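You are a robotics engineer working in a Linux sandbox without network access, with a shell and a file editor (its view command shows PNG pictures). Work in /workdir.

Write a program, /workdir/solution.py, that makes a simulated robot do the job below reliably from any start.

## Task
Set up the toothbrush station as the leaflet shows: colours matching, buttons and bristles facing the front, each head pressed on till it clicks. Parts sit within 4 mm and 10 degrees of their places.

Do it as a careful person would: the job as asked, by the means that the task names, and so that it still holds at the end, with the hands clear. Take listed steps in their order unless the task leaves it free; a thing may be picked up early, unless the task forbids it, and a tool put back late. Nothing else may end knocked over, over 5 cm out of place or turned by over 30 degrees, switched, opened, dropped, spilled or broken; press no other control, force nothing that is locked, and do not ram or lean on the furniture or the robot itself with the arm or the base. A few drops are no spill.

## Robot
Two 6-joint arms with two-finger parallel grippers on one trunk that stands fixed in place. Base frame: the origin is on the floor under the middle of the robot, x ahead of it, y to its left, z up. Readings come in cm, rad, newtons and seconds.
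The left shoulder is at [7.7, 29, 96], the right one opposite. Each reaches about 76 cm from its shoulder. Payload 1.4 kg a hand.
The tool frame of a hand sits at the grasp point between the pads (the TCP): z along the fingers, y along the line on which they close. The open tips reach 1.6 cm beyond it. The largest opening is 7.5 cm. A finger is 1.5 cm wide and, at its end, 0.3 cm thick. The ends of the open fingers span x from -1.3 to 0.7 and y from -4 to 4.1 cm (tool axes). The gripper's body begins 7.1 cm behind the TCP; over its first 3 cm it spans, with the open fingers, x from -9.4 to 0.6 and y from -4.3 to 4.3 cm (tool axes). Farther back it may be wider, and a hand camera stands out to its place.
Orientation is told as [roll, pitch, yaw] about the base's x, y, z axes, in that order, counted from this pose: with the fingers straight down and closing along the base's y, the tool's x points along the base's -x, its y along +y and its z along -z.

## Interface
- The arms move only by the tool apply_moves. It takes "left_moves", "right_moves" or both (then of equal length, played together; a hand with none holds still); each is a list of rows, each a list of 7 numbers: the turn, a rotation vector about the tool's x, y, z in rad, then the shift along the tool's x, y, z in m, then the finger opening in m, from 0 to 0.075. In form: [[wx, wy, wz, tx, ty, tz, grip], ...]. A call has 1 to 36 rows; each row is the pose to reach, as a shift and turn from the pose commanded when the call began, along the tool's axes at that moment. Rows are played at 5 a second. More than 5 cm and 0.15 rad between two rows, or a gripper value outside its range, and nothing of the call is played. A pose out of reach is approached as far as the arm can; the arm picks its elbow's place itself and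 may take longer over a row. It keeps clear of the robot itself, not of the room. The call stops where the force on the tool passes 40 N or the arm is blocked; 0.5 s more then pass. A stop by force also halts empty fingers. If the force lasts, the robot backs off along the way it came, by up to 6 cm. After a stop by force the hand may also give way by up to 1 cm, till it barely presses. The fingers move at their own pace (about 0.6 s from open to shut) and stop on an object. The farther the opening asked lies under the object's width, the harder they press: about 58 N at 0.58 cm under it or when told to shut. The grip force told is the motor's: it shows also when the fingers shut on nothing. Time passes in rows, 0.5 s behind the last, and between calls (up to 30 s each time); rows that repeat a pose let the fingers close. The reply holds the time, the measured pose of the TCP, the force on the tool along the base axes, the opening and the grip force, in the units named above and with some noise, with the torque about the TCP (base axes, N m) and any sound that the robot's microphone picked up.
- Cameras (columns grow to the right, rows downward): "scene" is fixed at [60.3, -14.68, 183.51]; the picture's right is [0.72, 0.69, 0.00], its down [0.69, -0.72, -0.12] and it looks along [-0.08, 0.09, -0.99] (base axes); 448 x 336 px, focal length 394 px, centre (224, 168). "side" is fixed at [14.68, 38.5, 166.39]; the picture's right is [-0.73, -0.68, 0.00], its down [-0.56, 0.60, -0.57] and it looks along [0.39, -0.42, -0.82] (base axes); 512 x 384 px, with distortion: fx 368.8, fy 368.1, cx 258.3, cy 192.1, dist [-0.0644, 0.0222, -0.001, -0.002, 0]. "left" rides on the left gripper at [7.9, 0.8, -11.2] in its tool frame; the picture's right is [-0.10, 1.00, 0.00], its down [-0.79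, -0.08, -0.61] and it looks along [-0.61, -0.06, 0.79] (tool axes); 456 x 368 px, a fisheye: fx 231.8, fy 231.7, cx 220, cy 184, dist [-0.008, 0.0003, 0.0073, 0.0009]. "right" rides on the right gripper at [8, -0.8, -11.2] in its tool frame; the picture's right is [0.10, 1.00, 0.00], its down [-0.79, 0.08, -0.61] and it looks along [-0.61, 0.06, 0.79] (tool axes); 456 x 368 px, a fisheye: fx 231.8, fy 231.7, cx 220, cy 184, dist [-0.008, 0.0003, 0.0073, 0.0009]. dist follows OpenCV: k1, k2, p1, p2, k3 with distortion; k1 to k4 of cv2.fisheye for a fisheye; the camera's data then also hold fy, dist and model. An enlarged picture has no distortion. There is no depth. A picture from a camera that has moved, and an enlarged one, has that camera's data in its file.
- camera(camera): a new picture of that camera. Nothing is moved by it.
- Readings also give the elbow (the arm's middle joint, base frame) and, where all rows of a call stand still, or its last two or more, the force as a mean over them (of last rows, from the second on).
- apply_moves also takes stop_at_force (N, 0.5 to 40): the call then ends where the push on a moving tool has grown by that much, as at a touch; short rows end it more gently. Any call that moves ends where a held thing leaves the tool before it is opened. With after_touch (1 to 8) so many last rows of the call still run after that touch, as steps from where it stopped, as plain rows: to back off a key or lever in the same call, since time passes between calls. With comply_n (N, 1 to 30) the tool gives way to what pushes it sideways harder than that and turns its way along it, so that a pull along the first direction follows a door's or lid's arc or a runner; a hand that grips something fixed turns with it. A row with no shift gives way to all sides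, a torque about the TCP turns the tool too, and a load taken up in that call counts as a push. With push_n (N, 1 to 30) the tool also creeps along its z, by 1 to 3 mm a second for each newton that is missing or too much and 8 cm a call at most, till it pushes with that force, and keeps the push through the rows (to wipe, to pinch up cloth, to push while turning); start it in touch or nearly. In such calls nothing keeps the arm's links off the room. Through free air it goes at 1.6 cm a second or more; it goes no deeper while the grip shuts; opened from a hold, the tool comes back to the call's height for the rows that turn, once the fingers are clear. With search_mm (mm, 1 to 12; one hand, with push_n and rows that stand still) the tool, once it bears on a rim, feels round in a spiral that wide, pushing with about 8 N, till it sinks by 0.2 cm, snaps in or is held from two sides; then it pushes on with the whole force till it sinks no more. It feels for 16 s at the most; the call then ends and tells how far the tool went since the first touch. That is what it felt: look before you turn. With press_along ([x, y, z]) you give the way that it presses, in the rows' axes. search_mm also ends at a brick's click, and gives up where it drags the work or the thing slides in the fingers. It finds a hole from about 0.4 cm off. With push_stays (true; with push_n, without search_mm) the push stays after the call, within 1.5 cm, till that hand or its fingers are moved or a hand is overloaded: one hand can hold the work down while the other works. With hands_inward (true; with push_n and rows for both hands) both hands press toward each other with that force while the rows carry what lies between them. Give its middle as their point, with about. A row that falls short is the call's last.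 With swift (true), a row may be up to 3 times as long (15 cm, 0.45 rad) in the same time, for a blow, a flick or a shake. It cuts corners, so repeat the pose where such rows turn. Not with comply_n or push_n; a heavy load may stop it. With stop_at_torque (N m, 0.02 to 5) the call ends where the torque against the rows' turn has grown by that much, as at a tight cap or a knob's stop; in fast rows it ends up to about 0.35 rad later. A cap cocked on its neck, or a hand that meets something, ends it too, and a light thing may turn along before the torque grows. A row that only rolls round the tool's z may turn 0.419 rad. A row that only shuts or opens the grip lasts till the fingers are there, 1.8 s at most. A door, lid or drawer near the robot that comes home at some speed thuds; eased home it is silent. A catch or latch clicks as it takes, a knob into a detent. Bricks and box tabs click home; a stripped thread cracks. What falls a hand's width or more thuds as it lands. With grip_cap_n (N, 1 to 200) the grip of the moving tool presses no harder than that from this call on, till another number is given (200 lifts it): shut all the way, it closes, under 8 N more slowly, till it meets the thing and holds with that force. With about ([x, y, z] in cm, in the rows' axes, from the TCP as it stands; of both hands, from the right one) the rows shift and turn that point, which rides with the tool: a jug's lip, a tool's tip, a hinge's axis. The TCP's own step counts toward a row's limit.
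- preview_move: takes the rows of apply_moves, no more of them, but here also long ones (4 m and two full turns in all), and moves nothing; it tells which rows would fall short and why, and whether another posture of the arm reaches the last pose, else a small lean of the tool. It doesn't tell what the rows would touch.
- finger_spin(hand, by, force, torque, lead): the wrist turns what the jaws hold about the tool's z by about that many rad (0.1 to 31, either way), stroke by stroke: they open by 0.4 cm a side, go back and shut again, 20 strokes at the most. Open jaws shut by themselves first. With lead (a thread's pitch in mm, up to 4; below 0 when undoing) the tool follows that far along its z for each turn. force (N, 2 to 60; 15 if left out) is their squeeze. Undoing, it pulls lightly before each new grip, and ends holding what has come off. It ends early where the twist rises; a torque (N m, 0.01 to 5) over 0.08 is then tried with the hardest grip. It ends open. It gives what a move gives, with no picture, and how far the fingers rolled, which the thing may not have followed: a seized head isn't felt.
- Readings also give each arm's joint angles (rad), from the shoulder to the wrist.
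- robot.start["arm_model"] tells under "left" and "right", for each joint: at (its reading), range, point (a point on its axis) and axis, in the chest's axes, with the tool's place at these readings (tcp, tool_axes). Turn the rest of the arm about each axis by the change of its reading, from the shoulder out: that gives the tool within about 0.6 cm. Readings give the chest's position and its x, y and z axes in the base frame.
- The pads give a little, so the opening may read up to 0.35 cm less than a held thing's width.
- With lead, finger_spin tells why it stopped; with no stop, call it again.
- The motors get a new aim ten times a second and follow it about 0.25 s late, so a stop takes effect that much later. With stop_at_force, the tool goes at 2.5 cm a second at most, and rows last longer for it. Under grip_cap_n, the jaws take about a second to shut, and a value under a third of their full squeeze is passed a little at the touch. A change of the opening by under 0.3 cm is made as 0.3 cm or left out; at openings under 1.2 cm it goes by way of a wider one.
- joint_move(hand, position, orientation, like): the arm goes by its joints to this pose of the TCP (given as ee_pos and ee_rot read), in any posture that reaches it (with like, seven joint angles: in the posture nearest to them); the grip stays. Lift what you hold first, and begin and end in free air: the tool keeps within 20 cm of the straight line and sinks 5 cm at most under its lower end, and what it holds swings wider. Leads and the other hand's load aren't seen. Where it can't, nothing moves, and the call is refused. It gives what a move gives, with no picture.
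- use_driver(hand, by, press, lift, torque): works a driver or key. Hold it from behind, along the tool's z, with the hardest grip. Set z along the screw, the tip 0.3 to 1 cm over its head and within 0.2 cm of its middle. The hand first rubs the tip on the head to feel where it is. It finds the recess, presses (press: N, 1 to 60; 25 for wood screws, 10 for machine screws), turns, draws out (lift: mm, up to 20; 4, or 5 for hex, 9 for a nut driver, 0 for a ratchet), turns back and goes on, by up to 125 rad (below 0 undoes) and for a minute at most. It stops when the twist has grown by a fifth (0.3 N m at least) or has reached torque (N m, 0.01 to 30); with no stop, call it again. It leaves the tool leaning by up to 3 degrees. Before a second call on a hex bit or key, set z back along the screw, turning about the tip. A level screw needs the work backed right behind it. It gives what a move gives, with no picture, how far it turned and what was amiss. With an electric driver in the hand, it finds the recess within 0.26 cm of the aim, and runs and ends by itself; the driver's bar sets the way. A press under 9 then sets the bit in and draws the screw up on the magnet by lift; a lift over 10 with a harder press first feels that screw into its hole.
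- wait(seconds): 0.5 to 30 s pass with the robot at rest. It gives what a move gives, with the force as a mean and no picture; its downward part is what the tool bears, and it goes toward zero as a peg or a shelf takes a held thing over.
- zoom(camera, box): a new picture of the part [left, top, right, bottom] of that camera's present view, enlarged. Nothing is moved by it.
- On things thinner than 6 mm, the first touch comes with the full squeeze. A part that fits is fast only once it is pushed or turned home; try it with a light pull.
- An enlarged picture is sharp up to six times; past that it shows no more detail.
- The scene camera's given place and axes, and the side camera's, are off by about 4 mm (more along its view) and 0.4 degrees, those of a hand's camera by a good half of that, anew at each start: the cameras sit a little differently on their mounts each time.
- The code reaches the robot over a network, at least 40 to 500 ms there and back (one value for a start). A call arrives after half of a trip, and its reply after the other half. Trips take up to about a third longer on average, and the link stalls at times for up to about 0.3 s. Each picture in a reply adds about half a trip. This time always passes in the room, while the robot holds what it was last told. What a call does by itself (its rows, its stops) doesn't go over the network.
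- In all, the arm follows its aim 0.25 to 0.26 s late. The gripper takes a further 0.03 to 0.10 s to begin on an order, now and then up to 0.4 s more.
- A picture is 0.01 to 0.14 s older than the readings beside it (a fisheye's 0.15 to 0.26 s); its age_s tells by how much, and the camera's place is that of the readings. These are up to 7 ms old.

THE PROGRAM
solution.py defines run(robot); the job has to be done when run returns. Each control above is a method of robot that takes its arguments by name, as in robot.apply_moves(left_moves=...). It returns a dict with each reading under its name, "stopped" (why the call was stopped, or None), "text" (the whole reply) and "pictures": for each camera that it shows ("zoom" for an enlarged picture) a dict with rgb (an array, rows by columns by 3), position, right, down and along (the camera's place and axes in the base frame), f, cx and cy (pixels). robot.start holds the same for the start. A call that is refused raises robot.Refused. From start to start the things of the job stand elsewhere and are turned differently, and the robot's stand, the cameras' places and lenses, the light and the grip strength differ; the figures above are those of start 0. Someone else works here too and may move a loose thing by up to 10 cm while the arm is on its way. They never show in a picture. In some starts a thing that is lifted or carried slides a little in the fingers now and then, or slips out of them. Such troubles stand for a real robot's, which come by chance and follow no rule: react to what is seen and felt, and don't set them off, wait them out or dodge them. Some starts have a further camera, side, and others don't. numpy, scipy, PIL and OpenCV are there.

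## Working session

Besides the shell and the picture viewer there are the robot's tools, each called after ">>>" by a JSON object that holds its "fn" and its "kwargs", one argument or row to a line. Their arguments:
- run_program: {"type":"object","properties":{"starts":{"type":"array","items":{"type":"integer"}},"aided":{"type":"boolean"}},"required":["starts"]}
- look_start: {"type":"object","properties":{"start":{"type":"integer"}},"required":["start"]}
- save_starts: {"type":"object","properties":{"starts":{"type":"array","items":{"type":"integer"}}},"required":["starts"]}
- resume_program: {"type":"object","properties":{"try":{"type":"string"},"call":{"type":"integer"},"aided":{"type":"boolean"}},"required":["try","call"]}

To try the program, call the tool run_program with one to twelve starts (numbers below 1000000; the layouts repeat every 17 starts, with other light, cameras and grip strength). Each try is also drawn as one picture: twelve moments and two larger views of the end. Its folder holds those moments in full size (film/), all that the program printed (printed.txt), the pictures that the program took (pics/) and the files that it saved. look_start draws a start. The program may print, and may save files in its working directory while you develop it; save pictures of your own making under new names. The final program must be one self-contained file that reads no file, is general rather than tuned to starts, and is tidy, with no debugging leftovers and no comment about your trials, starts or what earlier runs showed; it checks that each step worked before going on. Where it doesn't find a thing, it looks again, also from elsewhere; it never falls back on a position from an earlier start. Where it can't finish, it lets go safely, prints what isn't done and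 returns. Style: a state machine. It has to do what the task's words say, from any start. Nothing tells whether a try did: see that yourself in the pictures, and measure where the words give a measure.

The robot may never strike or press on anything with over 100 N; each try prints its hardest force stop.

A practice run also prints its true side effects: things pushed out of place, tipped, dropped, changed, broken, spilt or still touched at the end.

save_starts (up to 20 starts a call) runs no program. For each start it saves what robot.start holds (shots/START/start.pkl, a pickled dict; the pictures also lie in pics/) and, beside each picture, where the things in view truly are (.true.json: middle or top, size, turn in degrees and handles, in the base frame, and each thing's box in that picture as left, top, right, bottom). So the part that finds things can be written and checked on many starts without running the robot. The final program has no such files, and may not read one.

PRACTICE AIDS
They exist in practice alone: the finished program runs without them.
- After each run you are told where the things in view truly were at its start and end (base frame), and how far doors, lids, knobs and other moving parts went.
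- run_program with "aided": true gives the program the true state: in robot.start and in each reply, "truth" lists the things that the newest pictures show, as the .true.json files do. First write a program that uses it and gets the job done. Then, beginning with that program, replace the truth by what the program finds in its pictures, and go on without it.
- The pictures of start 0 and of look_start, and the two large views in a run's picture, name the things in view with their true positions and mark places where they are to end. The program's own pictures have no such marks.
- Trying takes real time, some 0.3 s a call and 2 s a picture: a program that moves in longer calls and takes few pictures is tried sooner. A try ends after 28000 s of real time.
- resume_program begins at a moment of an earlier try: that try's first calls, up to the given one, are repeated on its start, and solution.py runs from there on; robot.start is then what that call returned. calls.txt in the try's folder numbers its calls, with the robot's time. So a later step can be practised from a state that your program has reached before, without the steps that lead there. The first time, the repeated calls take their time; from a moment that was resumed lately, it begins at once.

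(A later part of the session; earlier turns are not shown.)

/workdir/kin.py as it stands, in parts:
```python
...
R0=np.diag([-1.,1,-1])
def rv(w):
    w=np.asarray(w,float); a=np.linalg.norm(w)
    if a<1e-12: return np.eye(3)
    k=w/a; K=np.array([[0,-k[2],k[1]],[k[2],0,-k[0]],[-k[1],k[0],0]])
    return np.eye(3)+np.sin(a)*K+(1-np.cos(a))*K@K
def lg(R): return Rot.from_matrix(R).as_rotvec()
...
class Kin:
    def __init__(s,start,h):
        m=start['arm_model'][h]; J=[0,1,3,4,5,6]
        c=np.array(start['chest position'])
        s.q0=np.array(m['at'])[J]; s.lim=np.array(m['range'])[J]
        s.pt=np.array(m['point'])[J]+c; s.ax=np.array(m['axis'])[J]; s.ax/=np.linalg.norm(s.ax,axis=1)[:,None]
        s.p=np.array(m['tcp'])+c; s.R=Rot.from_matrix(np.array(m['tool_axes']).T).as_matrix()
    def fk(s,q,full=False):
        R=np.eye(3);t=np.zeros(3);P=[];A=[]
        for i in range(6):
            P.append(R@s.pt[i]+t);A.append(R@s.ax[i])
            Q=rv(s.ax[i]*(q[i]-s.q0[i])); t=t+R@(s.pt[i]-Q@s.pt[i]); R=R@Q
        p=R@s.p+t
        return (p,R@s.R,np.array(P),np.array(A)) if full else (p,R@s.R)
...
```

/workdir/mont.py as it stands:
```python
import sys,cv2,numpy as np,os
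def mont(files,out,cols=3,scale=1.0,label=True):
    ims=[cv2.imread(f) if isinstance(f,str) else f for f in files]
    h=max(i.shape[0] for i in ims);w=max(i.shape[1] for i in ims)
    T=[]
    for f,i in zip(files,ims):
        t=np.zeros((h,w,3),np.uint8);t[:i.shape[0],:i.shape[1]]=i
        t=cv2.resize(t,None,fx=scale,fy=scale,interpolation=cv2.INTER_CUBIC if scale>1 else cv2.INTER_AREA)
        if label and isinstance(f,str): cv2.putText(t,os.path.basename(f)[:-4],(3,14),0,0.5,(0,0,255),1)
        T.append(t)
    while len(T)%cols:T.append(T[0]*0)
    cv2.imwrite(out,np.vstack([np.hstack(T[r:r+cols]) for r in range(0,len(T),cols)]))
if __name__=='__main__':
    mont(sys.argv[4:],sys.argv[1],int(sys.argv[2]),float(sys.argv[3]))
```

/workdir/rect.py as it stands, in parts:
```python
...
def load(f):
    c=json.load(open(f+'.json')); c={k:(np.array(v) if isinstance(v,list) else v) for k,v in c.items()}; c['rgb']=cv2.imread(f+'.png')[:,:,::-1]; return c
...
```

View /workdir/tmp/a.png

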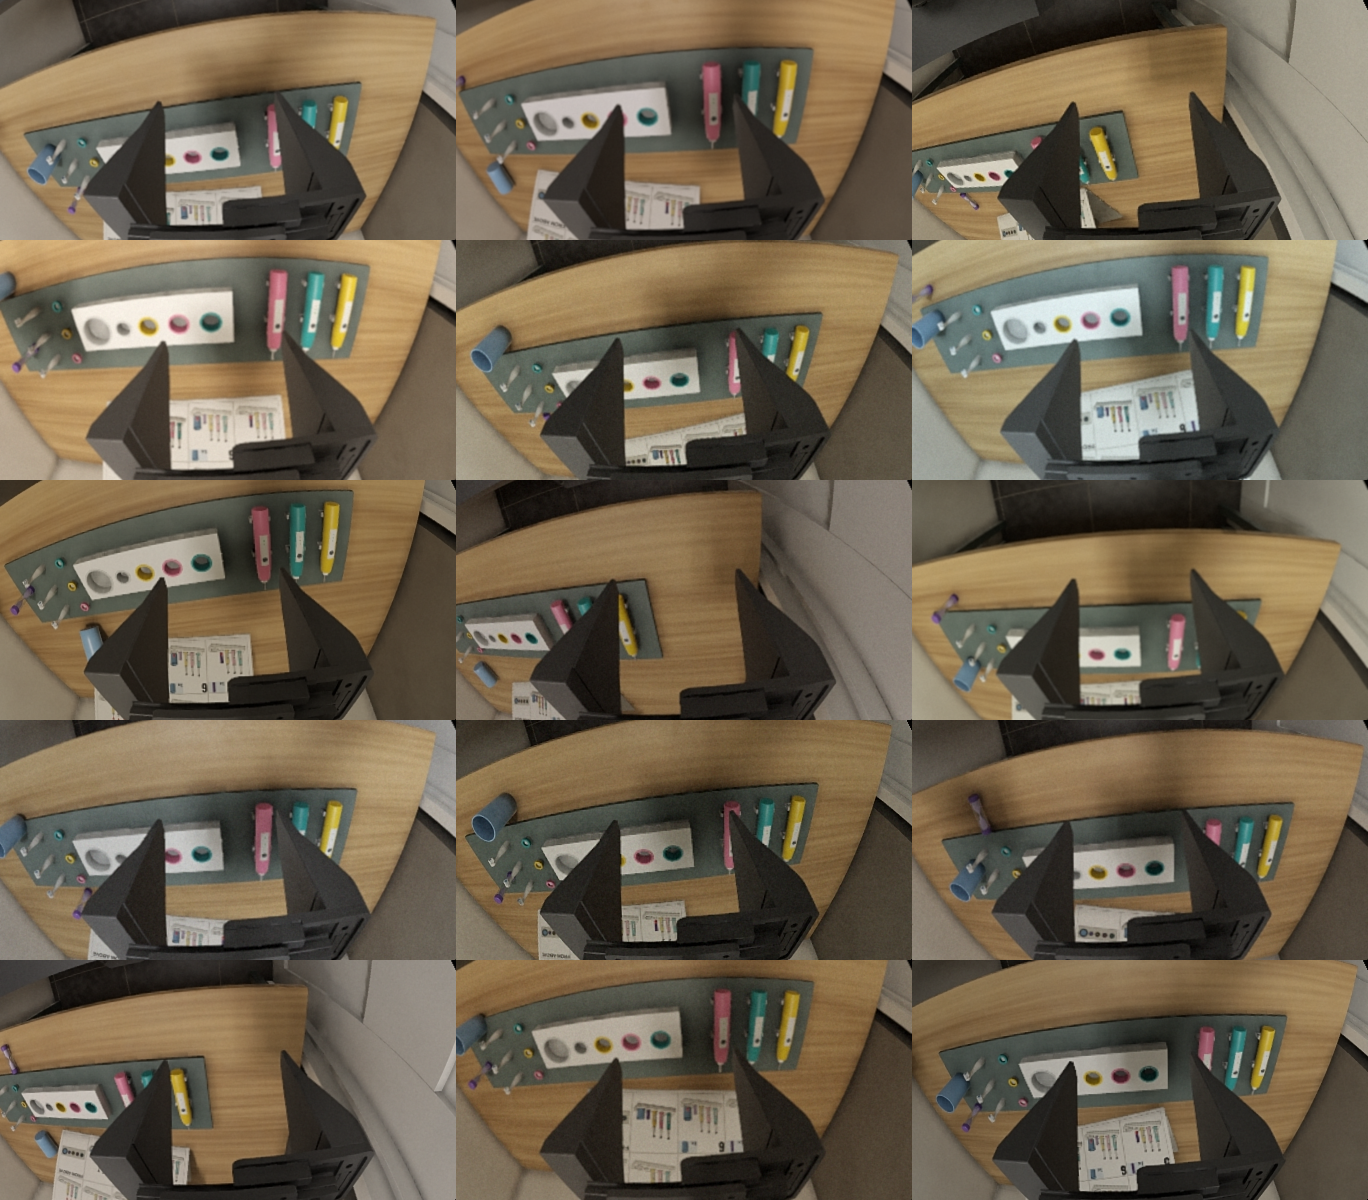

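```bash
cd /workdir; cat > v0.py <<'E'
import numpy as np, cv2, pickle
from kin import *
def unit(v): return v/np.linalg.norm(v,axis=-1,keepdims=True)
def ramp(x,a,b): return np.clip((x-a)/(b-a),0,1)
HUES={'teal':(177,18,0.30,0.45),'pink':(338,18,0.22,0.36),'yellow':(49,7,0.60,0.75),'purple':(268,20,0.28,0.42),'blue':(210,13,0.20,0.30)}
class Pic:
    def __init__(s,d):
        s.f,s.c=d['f'],np.array([d['cx']-.5,d['cy']-.5]); s.t=np.array(d['position'],float)
        s.R=Rot.from_matrix(np.array([d['right'],d['down'],d['along']]).T).as_matrix()
        s.rgb=cv2.GaussianBlur(d['rgb'].astype(np.float32)/255,(0,0),0.7); s.h,s.w=s.rgb.shape[:2]
        hsv=cv2.cvtColor(s.rgb,cv2.COLOR_RGB2HSV); H,S,V=hsv.transpose(2,0,1); s.maps={}
        for k,(h,w,a,b) in HUES.items(): s.maps[k]=ramp(np.abs((H-h+180)%360-180),1.6*w,w)*ramp(S,a,b)*ramp(V,.08,.16)
        s.maps['white']=ramp(S,.3,.18)*ramp(V,.35,.75)
    def proj(s,X):
        c=(X-s.t)@s.R; return s.f*c[...,:2]/np.maximum(c[...,2:],.5)+s.c
    def look(s,im,u): 
        u=u.astype(np.float32); return cv2.remap(im,u[...,0],u[...,1],cv2.INTER_LINEAR,borderMode=cv2.BORDER_REPLICATE)
def circle(c,r,n):
    a=np.arange(n)*2*np.pi/n; e=np.c_[np.cos(a),np.sin(a),0*a]
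    return np.array(c)+r*e,np.c_[-np.sin(a),np.cos(a),0*a],e
def line(a,b,out,n):
    a,b=np.array(a,float),np.array(b,float); k=(np.arange(n)[:,None]+.5)/n
    return a+k*(b-a),np.tile(unit(b-a),(n,1)),np.tile(np.array(out,float),(n,1))
def edges(pic,X,T,O,cls,L):
    m=unit(np.cross(T,X-pic.t)); m*=np.sign((m*O).sum(1))[:,None]
    u=pic.proj(X); tt=unit(pic.proj(X+.01*T)-u); n=np.c_[-tt[:,1],tt[:,0]]
    g=((pic.proj(X+.01*m)-u)*n).sum(1)/.01; n*=np.sign(g)[:,None]; g=np.abs(g)
    s=np.arange(-L-3,L+3.01,.5); U=u[:,None]+s[None,:,None]*n[:,None]
    P=sum(pic.look(pic.rgb,U+k*tt[:,None]) for k in(-1,0,1))/3
    G=np.zeros(U.shape[:2],np.float32)
    for c in set(cls): G[cls==c]=pic.look(pic.maps[c],U[cls==c])
    M=np.linalg.norm(P[:,7:-5]-P[:,5:-7],axis=2); C=G[:,2:-10]-G[:,10:-2]; s=s[6:-6]
    peak=np.zeros_like(M,bool); peak[:,1:-1]=(M[:,1:-1]>=M[:,:-2])&(M[:,1:-1]>M[:,2:])
    E=M*np.clip(C,0,.4)*peak; j=np.clip(E.argmax(1),1,len(s)-2); i=np.arange(len(j))
    a,b,c=M[i,j-1],M[i,j],M[i,j+1]; d=s[j]+.25*(a-c)/np.minimum(a-2*b+c,-1e-6)
    ok=(E[i,j]>0.002)&(u>3).all(1)&(u<[pic.w-4,pic.h-4]).all(1)&(P[i,j+11].max(1)>.2)
    return m,g,d,ok,u,n
def station(G):
    F=[]
    for (a,b,o,n) in (([4.4,-14,0],[4.4,14,0],[1,0,0],50),([-4.4,-14,0],[-4.4,14,0],[-1,0,0],50),([-4.4,14,0],[4.4,14,0],[0,1,0],25),([-4.4,-14,0],[4.4,-14,0],[0,-1,0],25)): F.append((*line(a,b,o,n),'white'))
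    for k,c in enumerate(('teal','pink','yellow')): F.append((*circle([G[0],G[1+k],G[5]],G[4],30),c))
    return [np.vstack([f[i] for f in F]) for i in range(3)]+[np.concatenate([[f[3]]*len(f[0]) for f in F])]
def pnp(pic,C,G,coarse=True):
    X,T,O,cls=station(G); X=X+C
    if coarse:
        rng=np.random.default_rng(0); u=pic.proj(X); n=unit(pic.proj(X+.01*O)-u); R1=pic.R.copy(); t1=pic.t.copy()
        J=[]
        for k in range(6):
            e=np.zeros(6);e[k]=1e-3; pic.R=rv(e[3:])@R1; pic.t=t1+e[:3]; J.append((pic.proj(X)-u)/1e-3)
        J=np.array(J); mu=np.zeros(6); S=np.diag([.5]*3+[.05]*3)
        for sg in(10,8,6,4,3,2):
            A=mu+rng.normal(size=(1500,6))@S.T; U=u+np.einsum('ak,knd->and',A,J); sc=0
            for c in set(cls):
                b=cv2.GaussianBlur(pic.maps[c].astype(np.float32),(0,0),sg*(1 if c=='white' else .6)); k=cls==c
                sc=sc+(1 if c=='white' else 3)*(pic.look(b,U[:,k]-sg*.6*n[k])-pic.look(b,U[:,k]+sg*.6*n[k])).sum(1)
            el=A[np.argsort(-sc)[:40]]; mu=el.mean(0); S=np.linalg.cholesky(np.cov(el.T)*1.5+1e-10*np.eye(6))
        pic.R=rv(mu[3:])@R1; pic.t=t1+mu[:3]
    for L in (5,4,2,2):
        m,g,d,ok,u,n=edges(pic,X,T,O,cls,L)
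        J=-np.c_[m,np.cross(X-pic.t,m)]*g[:,None]; x=np.zeros(6)
        for sc in (L*2,L,1.5,1):
            r=d-J@x; w=ok*np.clip(1-(r/sc)**2,0,1)**2; x=np.linalg.solve((J.T*w)@J+1e-3*np.eye(6),(J.T*w)@d)
        pic.t=pic.t+x[:3]; pic.R=rv(x[3:])@pic.R
    return w,r,J,(X,m,g,cls,u,n,d)
if __name__=='__main__':
    np.set_printoptions(precision=2,suppress=True,linewidth=200)
    G=np.array([.6,10.4,5.2,0,1.8,.1]); HH=np.zeros((6,6)); bb=np.zeros(6); from mont import mont
    for run,C in (('9',[47,-1,78.2]),('0',[52,-1,78.2])):
        s,log=pickle.load(open(f'runs/005_start{run}/cal.pkl','rb')); out=[];ims=[]
        for l in log:
            p=Pic(l['pic']); R1,t1=p.R.copy(),p.t.copy(); w,r,J,(X,m,g,cls,u,n,d)=pnp(p,np.array(C),G)
            rms=np.sqrt((w*r*r).sum()/w.sum())
            if len(out)%3==0: print(l['h'],int(w.sum()),round(rms,2),R1.T@(p.t-t1),np.degrees(lg(R1.T@p.R)),np.degrees(lg(p.R@R1.T)))
            out.append((l['h'],l['r'],l['qc'],R1,t1,p.R,p.t,(J.T*w)@J,w.sum(),rms))
            JG=np.zeros((len(X),6)); col=cls!='white'; JG[col,0]=m[col,0]; JG[col,5]=m[col,2]
            for k,c in enumerate(('teal','pink','yellow')): JG[cls==c,1+k]=m[cls==c,1]
            JG[col,4]=(m*station(G)[2]).sum(1)[col]; JG*=g[:,None]
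            if w.sum()>110:
                A=JG-J@np.linalg.solve((J.T*w)@J,(J.T*w)@JG); HH+=(A.T*w)@A; bb+=(A.T*w)@r
        pickle.dump((s,out),open(f'tmp/pnp{run}.pkl','wb'))
    print(G+np.linalg.solve(HH,bb))
E
python3 v0.py
```

```text
left 144 0.31 [ 0.88  0.02 -0.19] [ 1.97 -2.63 -2.47] [ 1.65  3.77 -0.03]
left 186 0.25 [0.3  0.21 0.34] [3.78 0.61 1.49] [2.85 2.95 0.22]
left 177 0.29 [ 0.09  0.3  -0.08] [3.31 1.16 1.27] [2.05 3.11 0.23]
left 173 0.26 [ 0.02  0.87 -0.44] [ 3.88  0.5  -1.81] [1.17 4.13 0.41]
left 170 0.24 [0.8  0.76 0.05] [ 4.04 -0.81 -2.4 ] [1.23 4.61 0.08]
left 181 0.22 [0.61 0.39 0.1 ] [ 3.73 -0.52 -0.8 ] [1.66 3.47 0.25]
left 158 0.25 [ 1.35  0.71 -0.46] [ 2.71 -3.05 -3.96] [2.34 5.18 0.21]
left 194 0.26 [ 0.81 -0.51  1.1 ] [1.59 1.07 3.44] [ 2.78  2.78 -0.01]
right 181 0.25 [-1.28 -0.2   0.07] [ 1.42  3.   -1.13] [-0.82  0.93  3.28]
right 191 0.26 [-1.37 -0.27  0.16] [ 1.85  3.85 -1.88] [-2.39  1.97  3.49]
right 184 0.22 [-1.65  0.45  0.01] [ 2.46  2.61 -0.91] [-0.83  2.16  2.89]
right 198 0.23 [-1.31  0.01  0.05] [ 2.08  3.03 -1.31] [-1.72  1.28  3.26]
right 184 0.25 [-0.95  0.21  0.14] [ 0.96  2.47 -0.1 ] [-0.01  0.    2.66]
right 183 0.25 [-1.2  -0.81  0.21] [-0.95  3.68  0.14] [0.62 2.1  3.12]
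right 200 0.25 [-1.6   0.64  0.52] [ 2.51  1.92 -2.37] [-0.43  2.52  3.  ]
left 164 0.27 [ 0.83  0.11 -0.06] [ 3.24 -0.98  3.37] [ 3.45  1.63 -2.88]
left 191 0.24 [ 0.99 -0.38  0.56] [ 0.91 -0.45  5.61] [ 4.63  2.16 -2.53]
left 175 0.28 [ 0.56  0.51 -0.07] [ 3.67 -0.81  3.08] [ 4.13  1.52 -2.05]
left 147 0.21 [ 0.91 -0.23 -0.15] [ 1.49 -2.7   0.32] [ 1.6   0.95 -2.48]
left 156 0.27 [ 0.6   0.67 -0.44] [ 3.49 -2.02  0.78] [ 3.02  2.02 -1.9 ]
left 183 0.25 [0.51 0.41 0.16] [ 3.67 -1.47  4.17] [ 4.59  2.25 -2.62]
left 190 0.25 [ 1.02 -0.33  0.35] [ 1.87 -0.92  5.31] [ 4.59  1.93 -2.79]
left 176 0.25 [0.68 0.33 0.13] [ 3.32 -1.34  4.57] [ 4.84  2.29 -2.24]
right 210 0.22 [-0.35 -0.03 -0.19] [ 0.97  1.19 -0.39] [-0.42  0.36  1.49]
right 198 0.24 [-0.82 -0.11 -0.19] [ 1.49  1.31 -1.24] [-1.22  0.63  1.89]
right 205 0.22 [-0.76 -0.29 -0.22] [ 1.35  1.86 -1.38] [-1.33  0.88  2.16]
right 194 0.22 [-0.67 -0.13 -0.12] [ 1.45  1.71 -1.13] [-0.04  1.12  2.24]
right 193 0.23 [-0.75 -0.81 -0.06] [-0.67  2.12  0.14] [0.47 1.23 1.8 ]
right 194 0.26 [-0.96  0.16  0.04] [ 1.53  1.23 -1.38] [-0.17  1.53  1.84]
right 173 0.26 [-0.8   0.07  0.05] [ 1.64  1.26 -1.98] [-0.32  1.85  2.16]
[ 0.6  10.48  5.28  0.09  1.8   0.01]
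```

```bash
cd /workdir; cat > a1.py <<'E'
from v0 import *
from scipy.optimize import least_squares
np.set_printoptions(precision=2,suppress=True,linewidth=200)
def pose(r,h): return np.array(r[h+'_ee_pos']), Rot.from_euler('xyz',r[h+'_ee_rot']).as_matrix()@R0
def joints(r,h): return np.array(r[h+'_joint angles'])[[0,1,3,4,5,6]]
def grav(P,A,p):
    com=[(P[0],0),((P[1]+P[2])/2,1.4),((P[2]+P[3])/2,1.0),(P[4],.45),(P[5],.35),((P[5]+p)/2,.7)]
    return np.array([sum(m*9.8*A[i]@np.cross((c-P[i])/100,[0,0,-1]) for c,m in com[i:]) for i in range(6)])
for run in ('9','0'):
  s,out=pickle.load(open(f'tmp/pnp{run}.pkl','rb'))
  for h in('left','right'):
    K=Kin(s,h); D=[o for o in out if o[0]==h and o[8]>140]
    blocks={}
    rows=[]
    for _,r,qc,R1,t1,R2,t2,I,w,rms in D:
        q=joints(r,h); p,R,P,A=K.fk(q,True); Jq=np.vstack([np.cross(A,t2-P).T,A.T]); tau=grav(P,A,p)
        tw=lambda o,Q:np.block([[Q,np.cross(Q.T,t2-o).T],[np.zeros((3,3)),Q]])
        B=dict(off=Jq*.03,cam=tw(t1,R1)*([.3]*3+[.005]*3),base=tw(P[0],np.eye(3))*([1]*3+[.03]*3),sag=Jq*tau*.01,lash=Jq*np.sign(qc-q)*.005,gain=Jq*(q-[0,.5,1.5,.8,1.57,0])*.02,tool=tw(p,R)*([1]*3+[.05]*3),
            world=tw(p,np.eye(3))*([1]*3+[.05]*3),lashg=Jq*np.tanh(tau/.1)*.005,sin=np.hstack([Jq*np.sin(q),Jq*np.cos(q)])*.02)
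        C=np.linalg.inv(I)*.5**2+np.diag([.02]*3+[.0005]*3)**2; W=np.linalg.cholesky(np.linalg.inv(C)).T
        rows.append((B,np.r_[t2-t1,lg(R2@R1.T)],W))
    print(run,h,len(rows))
    for combo in ('off cam','base cam','world cam','off cam base','off cam world','off cam tool','off cam sag','off cam base sag','off cam world sag','off cam base sag lash','off cam base sag lashg','off cam base sag gain','off cam base sag sin','off cam base sag tool'):
        ks=combo.split(); A=np.vstack([W@np.hstack([B[k] for k in ks]) for B,e,W in rows]); b=np.concatenate([W@e for B,e,W in rows])
        S=A@A.T+np.eye(len(b)); x=A.T@np.linalg.solve(S,b); ev=b@np.linalg.solve(S,b)+np.linalg.slogdet(S)[1]
        res=np.array([e-np.hstack([B[k] for k in ks])@x for B,e,W in rows])
        print('  %-26s ev %7.0f chi %.2f'%(combo,ev,np.sqrt(np.mean((b-A@x)**2))),res[:,:3].std(0),np.degrees(res[:,3:].std(0)), x if combo=='off cam base sag' else '')
E
python3 a1.py
```

```text
9 left 22
  off cam                    ev    2726 chi 4.46 [0.31 0.17 0.52] [0.31 0.8  0.23] 
  base cam                   ev   14782 chi 10.53 [0.31 0.21 0.71] [0.66 0.8  0.31] 
  world cam                  ev    8589 chi 7.98 [0.33 0.3  0.58] [0.65 0.57 0.33] 
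  off cam base               ev    1262 chi 2.93 [0.24 0.16 0.37] [0.27 0.53 0.29] 
  off cam world              ev    1724 chi 3.47 [0.26 0.18 0.5 ] [0.32 0.65 0.3 ] 
  off cam tool               ev    2737 chi 4.46 [0.31 0.17 0.52] [0.31 0.8  0.23] 
  off cam sag                ev    2389 chi 4.14 [0.28 0.18 0.52] [0.37 0.74 0.24] 
  off cam base sag           ev    1081 chi 2.63 [0.23 0.18 0.35] [0.25 0.52 0.26] [-0.18 -0.02  0.72  1.3  -1.12  0.08 -0.07  0.05 -0.33 -0.3  -0.4  -0.53  1.46  0.02  0.14  0.47 -0.6   0.18  0.    0.13 -0.17  1.14  2.14 -3.78]
  off cam world sag          ev    1600 chi 3.29 [0.24 0.21 0.49] [0.31 0.63 0.28] 
  off cam base sag lash      ev    1005 chi 2.45 [0.24 0.17 0.36] [0.25 0.54 0.26] 
  off cam base sag lashg     ev    1055 chi 2.60 [0.22 0.19 0.35] [0.25 0.52 0.26] 
  off cam base sag gain      ev    1000 chi 2.47 [0.19 0.2  0.33] [0.26 0.51 0.27] 
  off cam base sag sin       ev     983 chi 2.41 [0.19 0.18 0.33] [0.24 0.52 0.25] 
  off cam base sag tool      ev    1098 chi 2.63 [0.23 0.18 0.35] [0.25 0.52 0.26] 
9 right 22
  off cam                    ev    1659 chi 3.44 [0.14 0.19 0.13] [0.18 0.29 0.28] 
  base cam                   ev   12826 chi 9.72 [0.19 0.25 0.35] [0.61 0.36 0.35] 
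  world cam                  ev    9672 chi 8.38 [0.11 0.23 0.22] [0.55 0.29 0.43] 
  off cam base               ev     915 chi 2.43 [0.1  0.21 0.15] [0.22 0.2  0.3 ] 
  off cam world              ev     973 chi 2.51 [0.1  0.2  0.13] [0.21 0.23 0.31] 
  off cam tool               ev    1668 chi 3.43 [0.14 0.19 0.13] [0.18 0.29 0.28] 
  off cam sag                ev    1265 chi 2.93 [0.12 0.23 0.13] [0.22 0.23 0.3 ] 
  off cam base sag           ev     808 chi 2.21 [0.1  0.18 0.15] [0.17 0.18 0.23] [-0.21  0.69 -0.21  0.95 -1.45 -1.82 -0.47  0.11  1.14 -0.5   0.65  0.11  0.73 -0.24  0.01  0.1  -0.8  -0.21  0.   -0.    0.22  0.24  2.07  1.05]
  off cam world sag          ev     844 chi 2.26 [0.11 0.17 0.12] [0.17 0.2  0.25] 
  off cam base sag lash      ev     698 chi 1.94 [0.11 0.17 0.14] [0.17 0.17 0.19] 
  off cam base sag lashg     ev     810 chi 2.21 [0.1  0.18 0.15] [0.17 0.19 0.23] 
  off cam base sag gain      ev     731 chi 2.03 [0.11 0.17 0.14] [0.17 0.18 0.22] 
  off cam base sag sin       ev     688 chi 1.88 [0.11 0.16 0.13] [0.17 0.2  0.19] 
  off cam base sag tool      ev     821 chi 2.21 [0.1  0.18 0.15] [0.17 0.18 0.23] 
0 left 22
  off cam                    ev    2767 chi 4.50 [0.3  0.14 0.47] [0.31 0.76 0.26] 
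  base cam                   ev    9346 chi 8.28 [0.27 0.2  0.56] [0.58 0.85 0.29] 
  world cam                  ev    5047 chi 6.07 [0.26 0.29 0.51] [0.59 0.57 0.32] 
  off cam base               ev    1252 chi 2.91 [0.2  0.16 0.35] [0.29 0.52 0.27] 
  off cam world              ev    1480 chi 3.19 [0.21 0.18 0.44] [0.32 0.6  0.29] 
  off cam tool               ev    2778 chi 4.50 [0.3  0.14 0.47] [0.31 0.77 0.26] 
  off cam sag                ev    2224 chi 3.98 [0.27 0.15 0.48] [0.37 0.7  0.28] 
  off cam base sag           ev    1124 chi 2.70 [0.19 0.17 0.34] [0.26 0.51 0.21] [-0.02  0.49  1.46  0.83 -0.49 -1.59  0.04 -0.31 -1.08  0.12  0.13  0.3   1.34 -0.12  0.49  0.28 -0.73  0.02  0.    0.06 -0.48  1.19  2.76 -2.15]
  off cam world sag          ev    1376 chi 3.02 [0.21 0.19 0.43] [0.3  0.58 0.25] 
  off cam base sag lash      ev     951 chi 2.37 [0.22 0.15 0.35] [0.24 0.52 0.19] 
  off cam base sag lashg     ev    1100 chi 2.67 [0.19 0.18 0.34] [0.27 0.51 0.21] 
  off cam base sag gain      ev    1068 chi 2.57 [0.18 0.18 0.33] [0.26 0.51 0.22] 
  off cam base sag sin       ev    1039 chi 2.50 [0.17 0.16 0.32] [0.25 0.51 0.22] 
  off cam base sag tool      ev    1138 chi 2.70 [0.19 0.17 0.34] [0.26 0.51 0.21] 
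0 right 22
  off cam                    ev    1334 chi 3.07 [0.14 0.2  0.13] [0.21 0.23 0.33] 
  base cam                   ev    4192 chi 5.50 [0.13 0.22 0.21] [0.32 0.23 0.3 ] 
  world cam                  ev    3198 chi 4.76 [0.1  0.21 0.15] [0.31 0.23 0.32] 
  off cam base               ev    1110 chi 2.73 [0.14 0.22 0.15] [0.24 0.23 0.33] 
  off cam world              ev    1146 chi 2.76 [0.14 0.2  0.15] [0.22 0.23 0.33] 
  off cam tool               ev    1350 chi 3.07 [0.14 0.2  0.13] [0.21 0.23 0.33] 
  off cam sag                ev    1185 chi 2.84 [0.13 0.21 0.13] [0.21 0.2  0.32] 
  off cam base sag           ev     922 chi 2.40 [0.13 0.18 0.13] [0.18 0.21 0.24] [-0.1   1.   -0.26  0.46 -0.68 -1.14  0.14 -0.76  0.65  0.75 -0.23 -0.61  0.19 -0.09  0.06  0.48 -0.88 -0.1   0.   -0.01  0.18  0.25  2.73  1.64]
  off cam world sag          ev    1006 chi 2.52 [0.13 0.17 0.14] [0.17 0.21 0.26] 
  off cam base sag lash      ev     729 chi 2.01 [0.14 0.17 0.13] [0.18 0.2  0.2 ] 
  off cam base sag lashg     ev     901 chi 2.36 [0.13 0.18 0.14] [0.18 0.21 0.24] 
  off cam base sag gain      ev     871 chi 2.28 [0.14 0.16 0.12] [0.17 0.22 0.22] 
  off cam base sag sin       ev     816 chi 2.14 [0.15 0.16 0.12] [0.17 0.25 0.2 ] 
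  off cam base sag tool      ev     936 chi 2.40 [0.13 0.18 0.13] [0.18 0.21 0.24] 
```

```bash
cd /workdir; cat > a2.py <<'E'
from v0 import *
from mont import mont
G=np.array([.6,10.4,5.2,0,1.8,.1]);C=np.array([47,-1,78.2])
s,log=pickle.load(open(f'runs/005_start9/cal.pkl','rb'));ims=[]
for l in [log[i] for i in (0,9,26,30)]:
    p=Pic(l['pic']); w,r,J,(X,m,g,cls,u,n,d)=pnp(p,C,G)
    k=1.6; im=cv2.resize(l['pic']['rgb'][:,:,::-1],None,fx=k,fy=k,interpolation=cv2.INTER_CUBIC)
    pt=lambda a:tuple(np.round(((a+.5)*k-.5)*16).astype(int))
    for a,nn,rr,ww in zip(u,n,r,w):
        if ww>.1: cv2.line(im,pt(a),pt(a+nn*rr*20),(0,0,255),1,cv2.LINE_AA,4)
    for a,b in (([58,-40],[58,38]),([38,-40],[38,38]),([38,-40],[58,-40]),([38,38],[58,38])):
        for q in p.proj(line(a+[75.2],b+[75.2],[0,0,1],60)[0]):
            if abs(q).max()<2000: cv2.circle(im,pt(q),16,(255,0,0),-1,cv2.LINE_AA,4)
    ims.append(im[:600])
mont(ims,'tmp/a.png',2)
E
python3 a2.py
```

```text
(no output)
```

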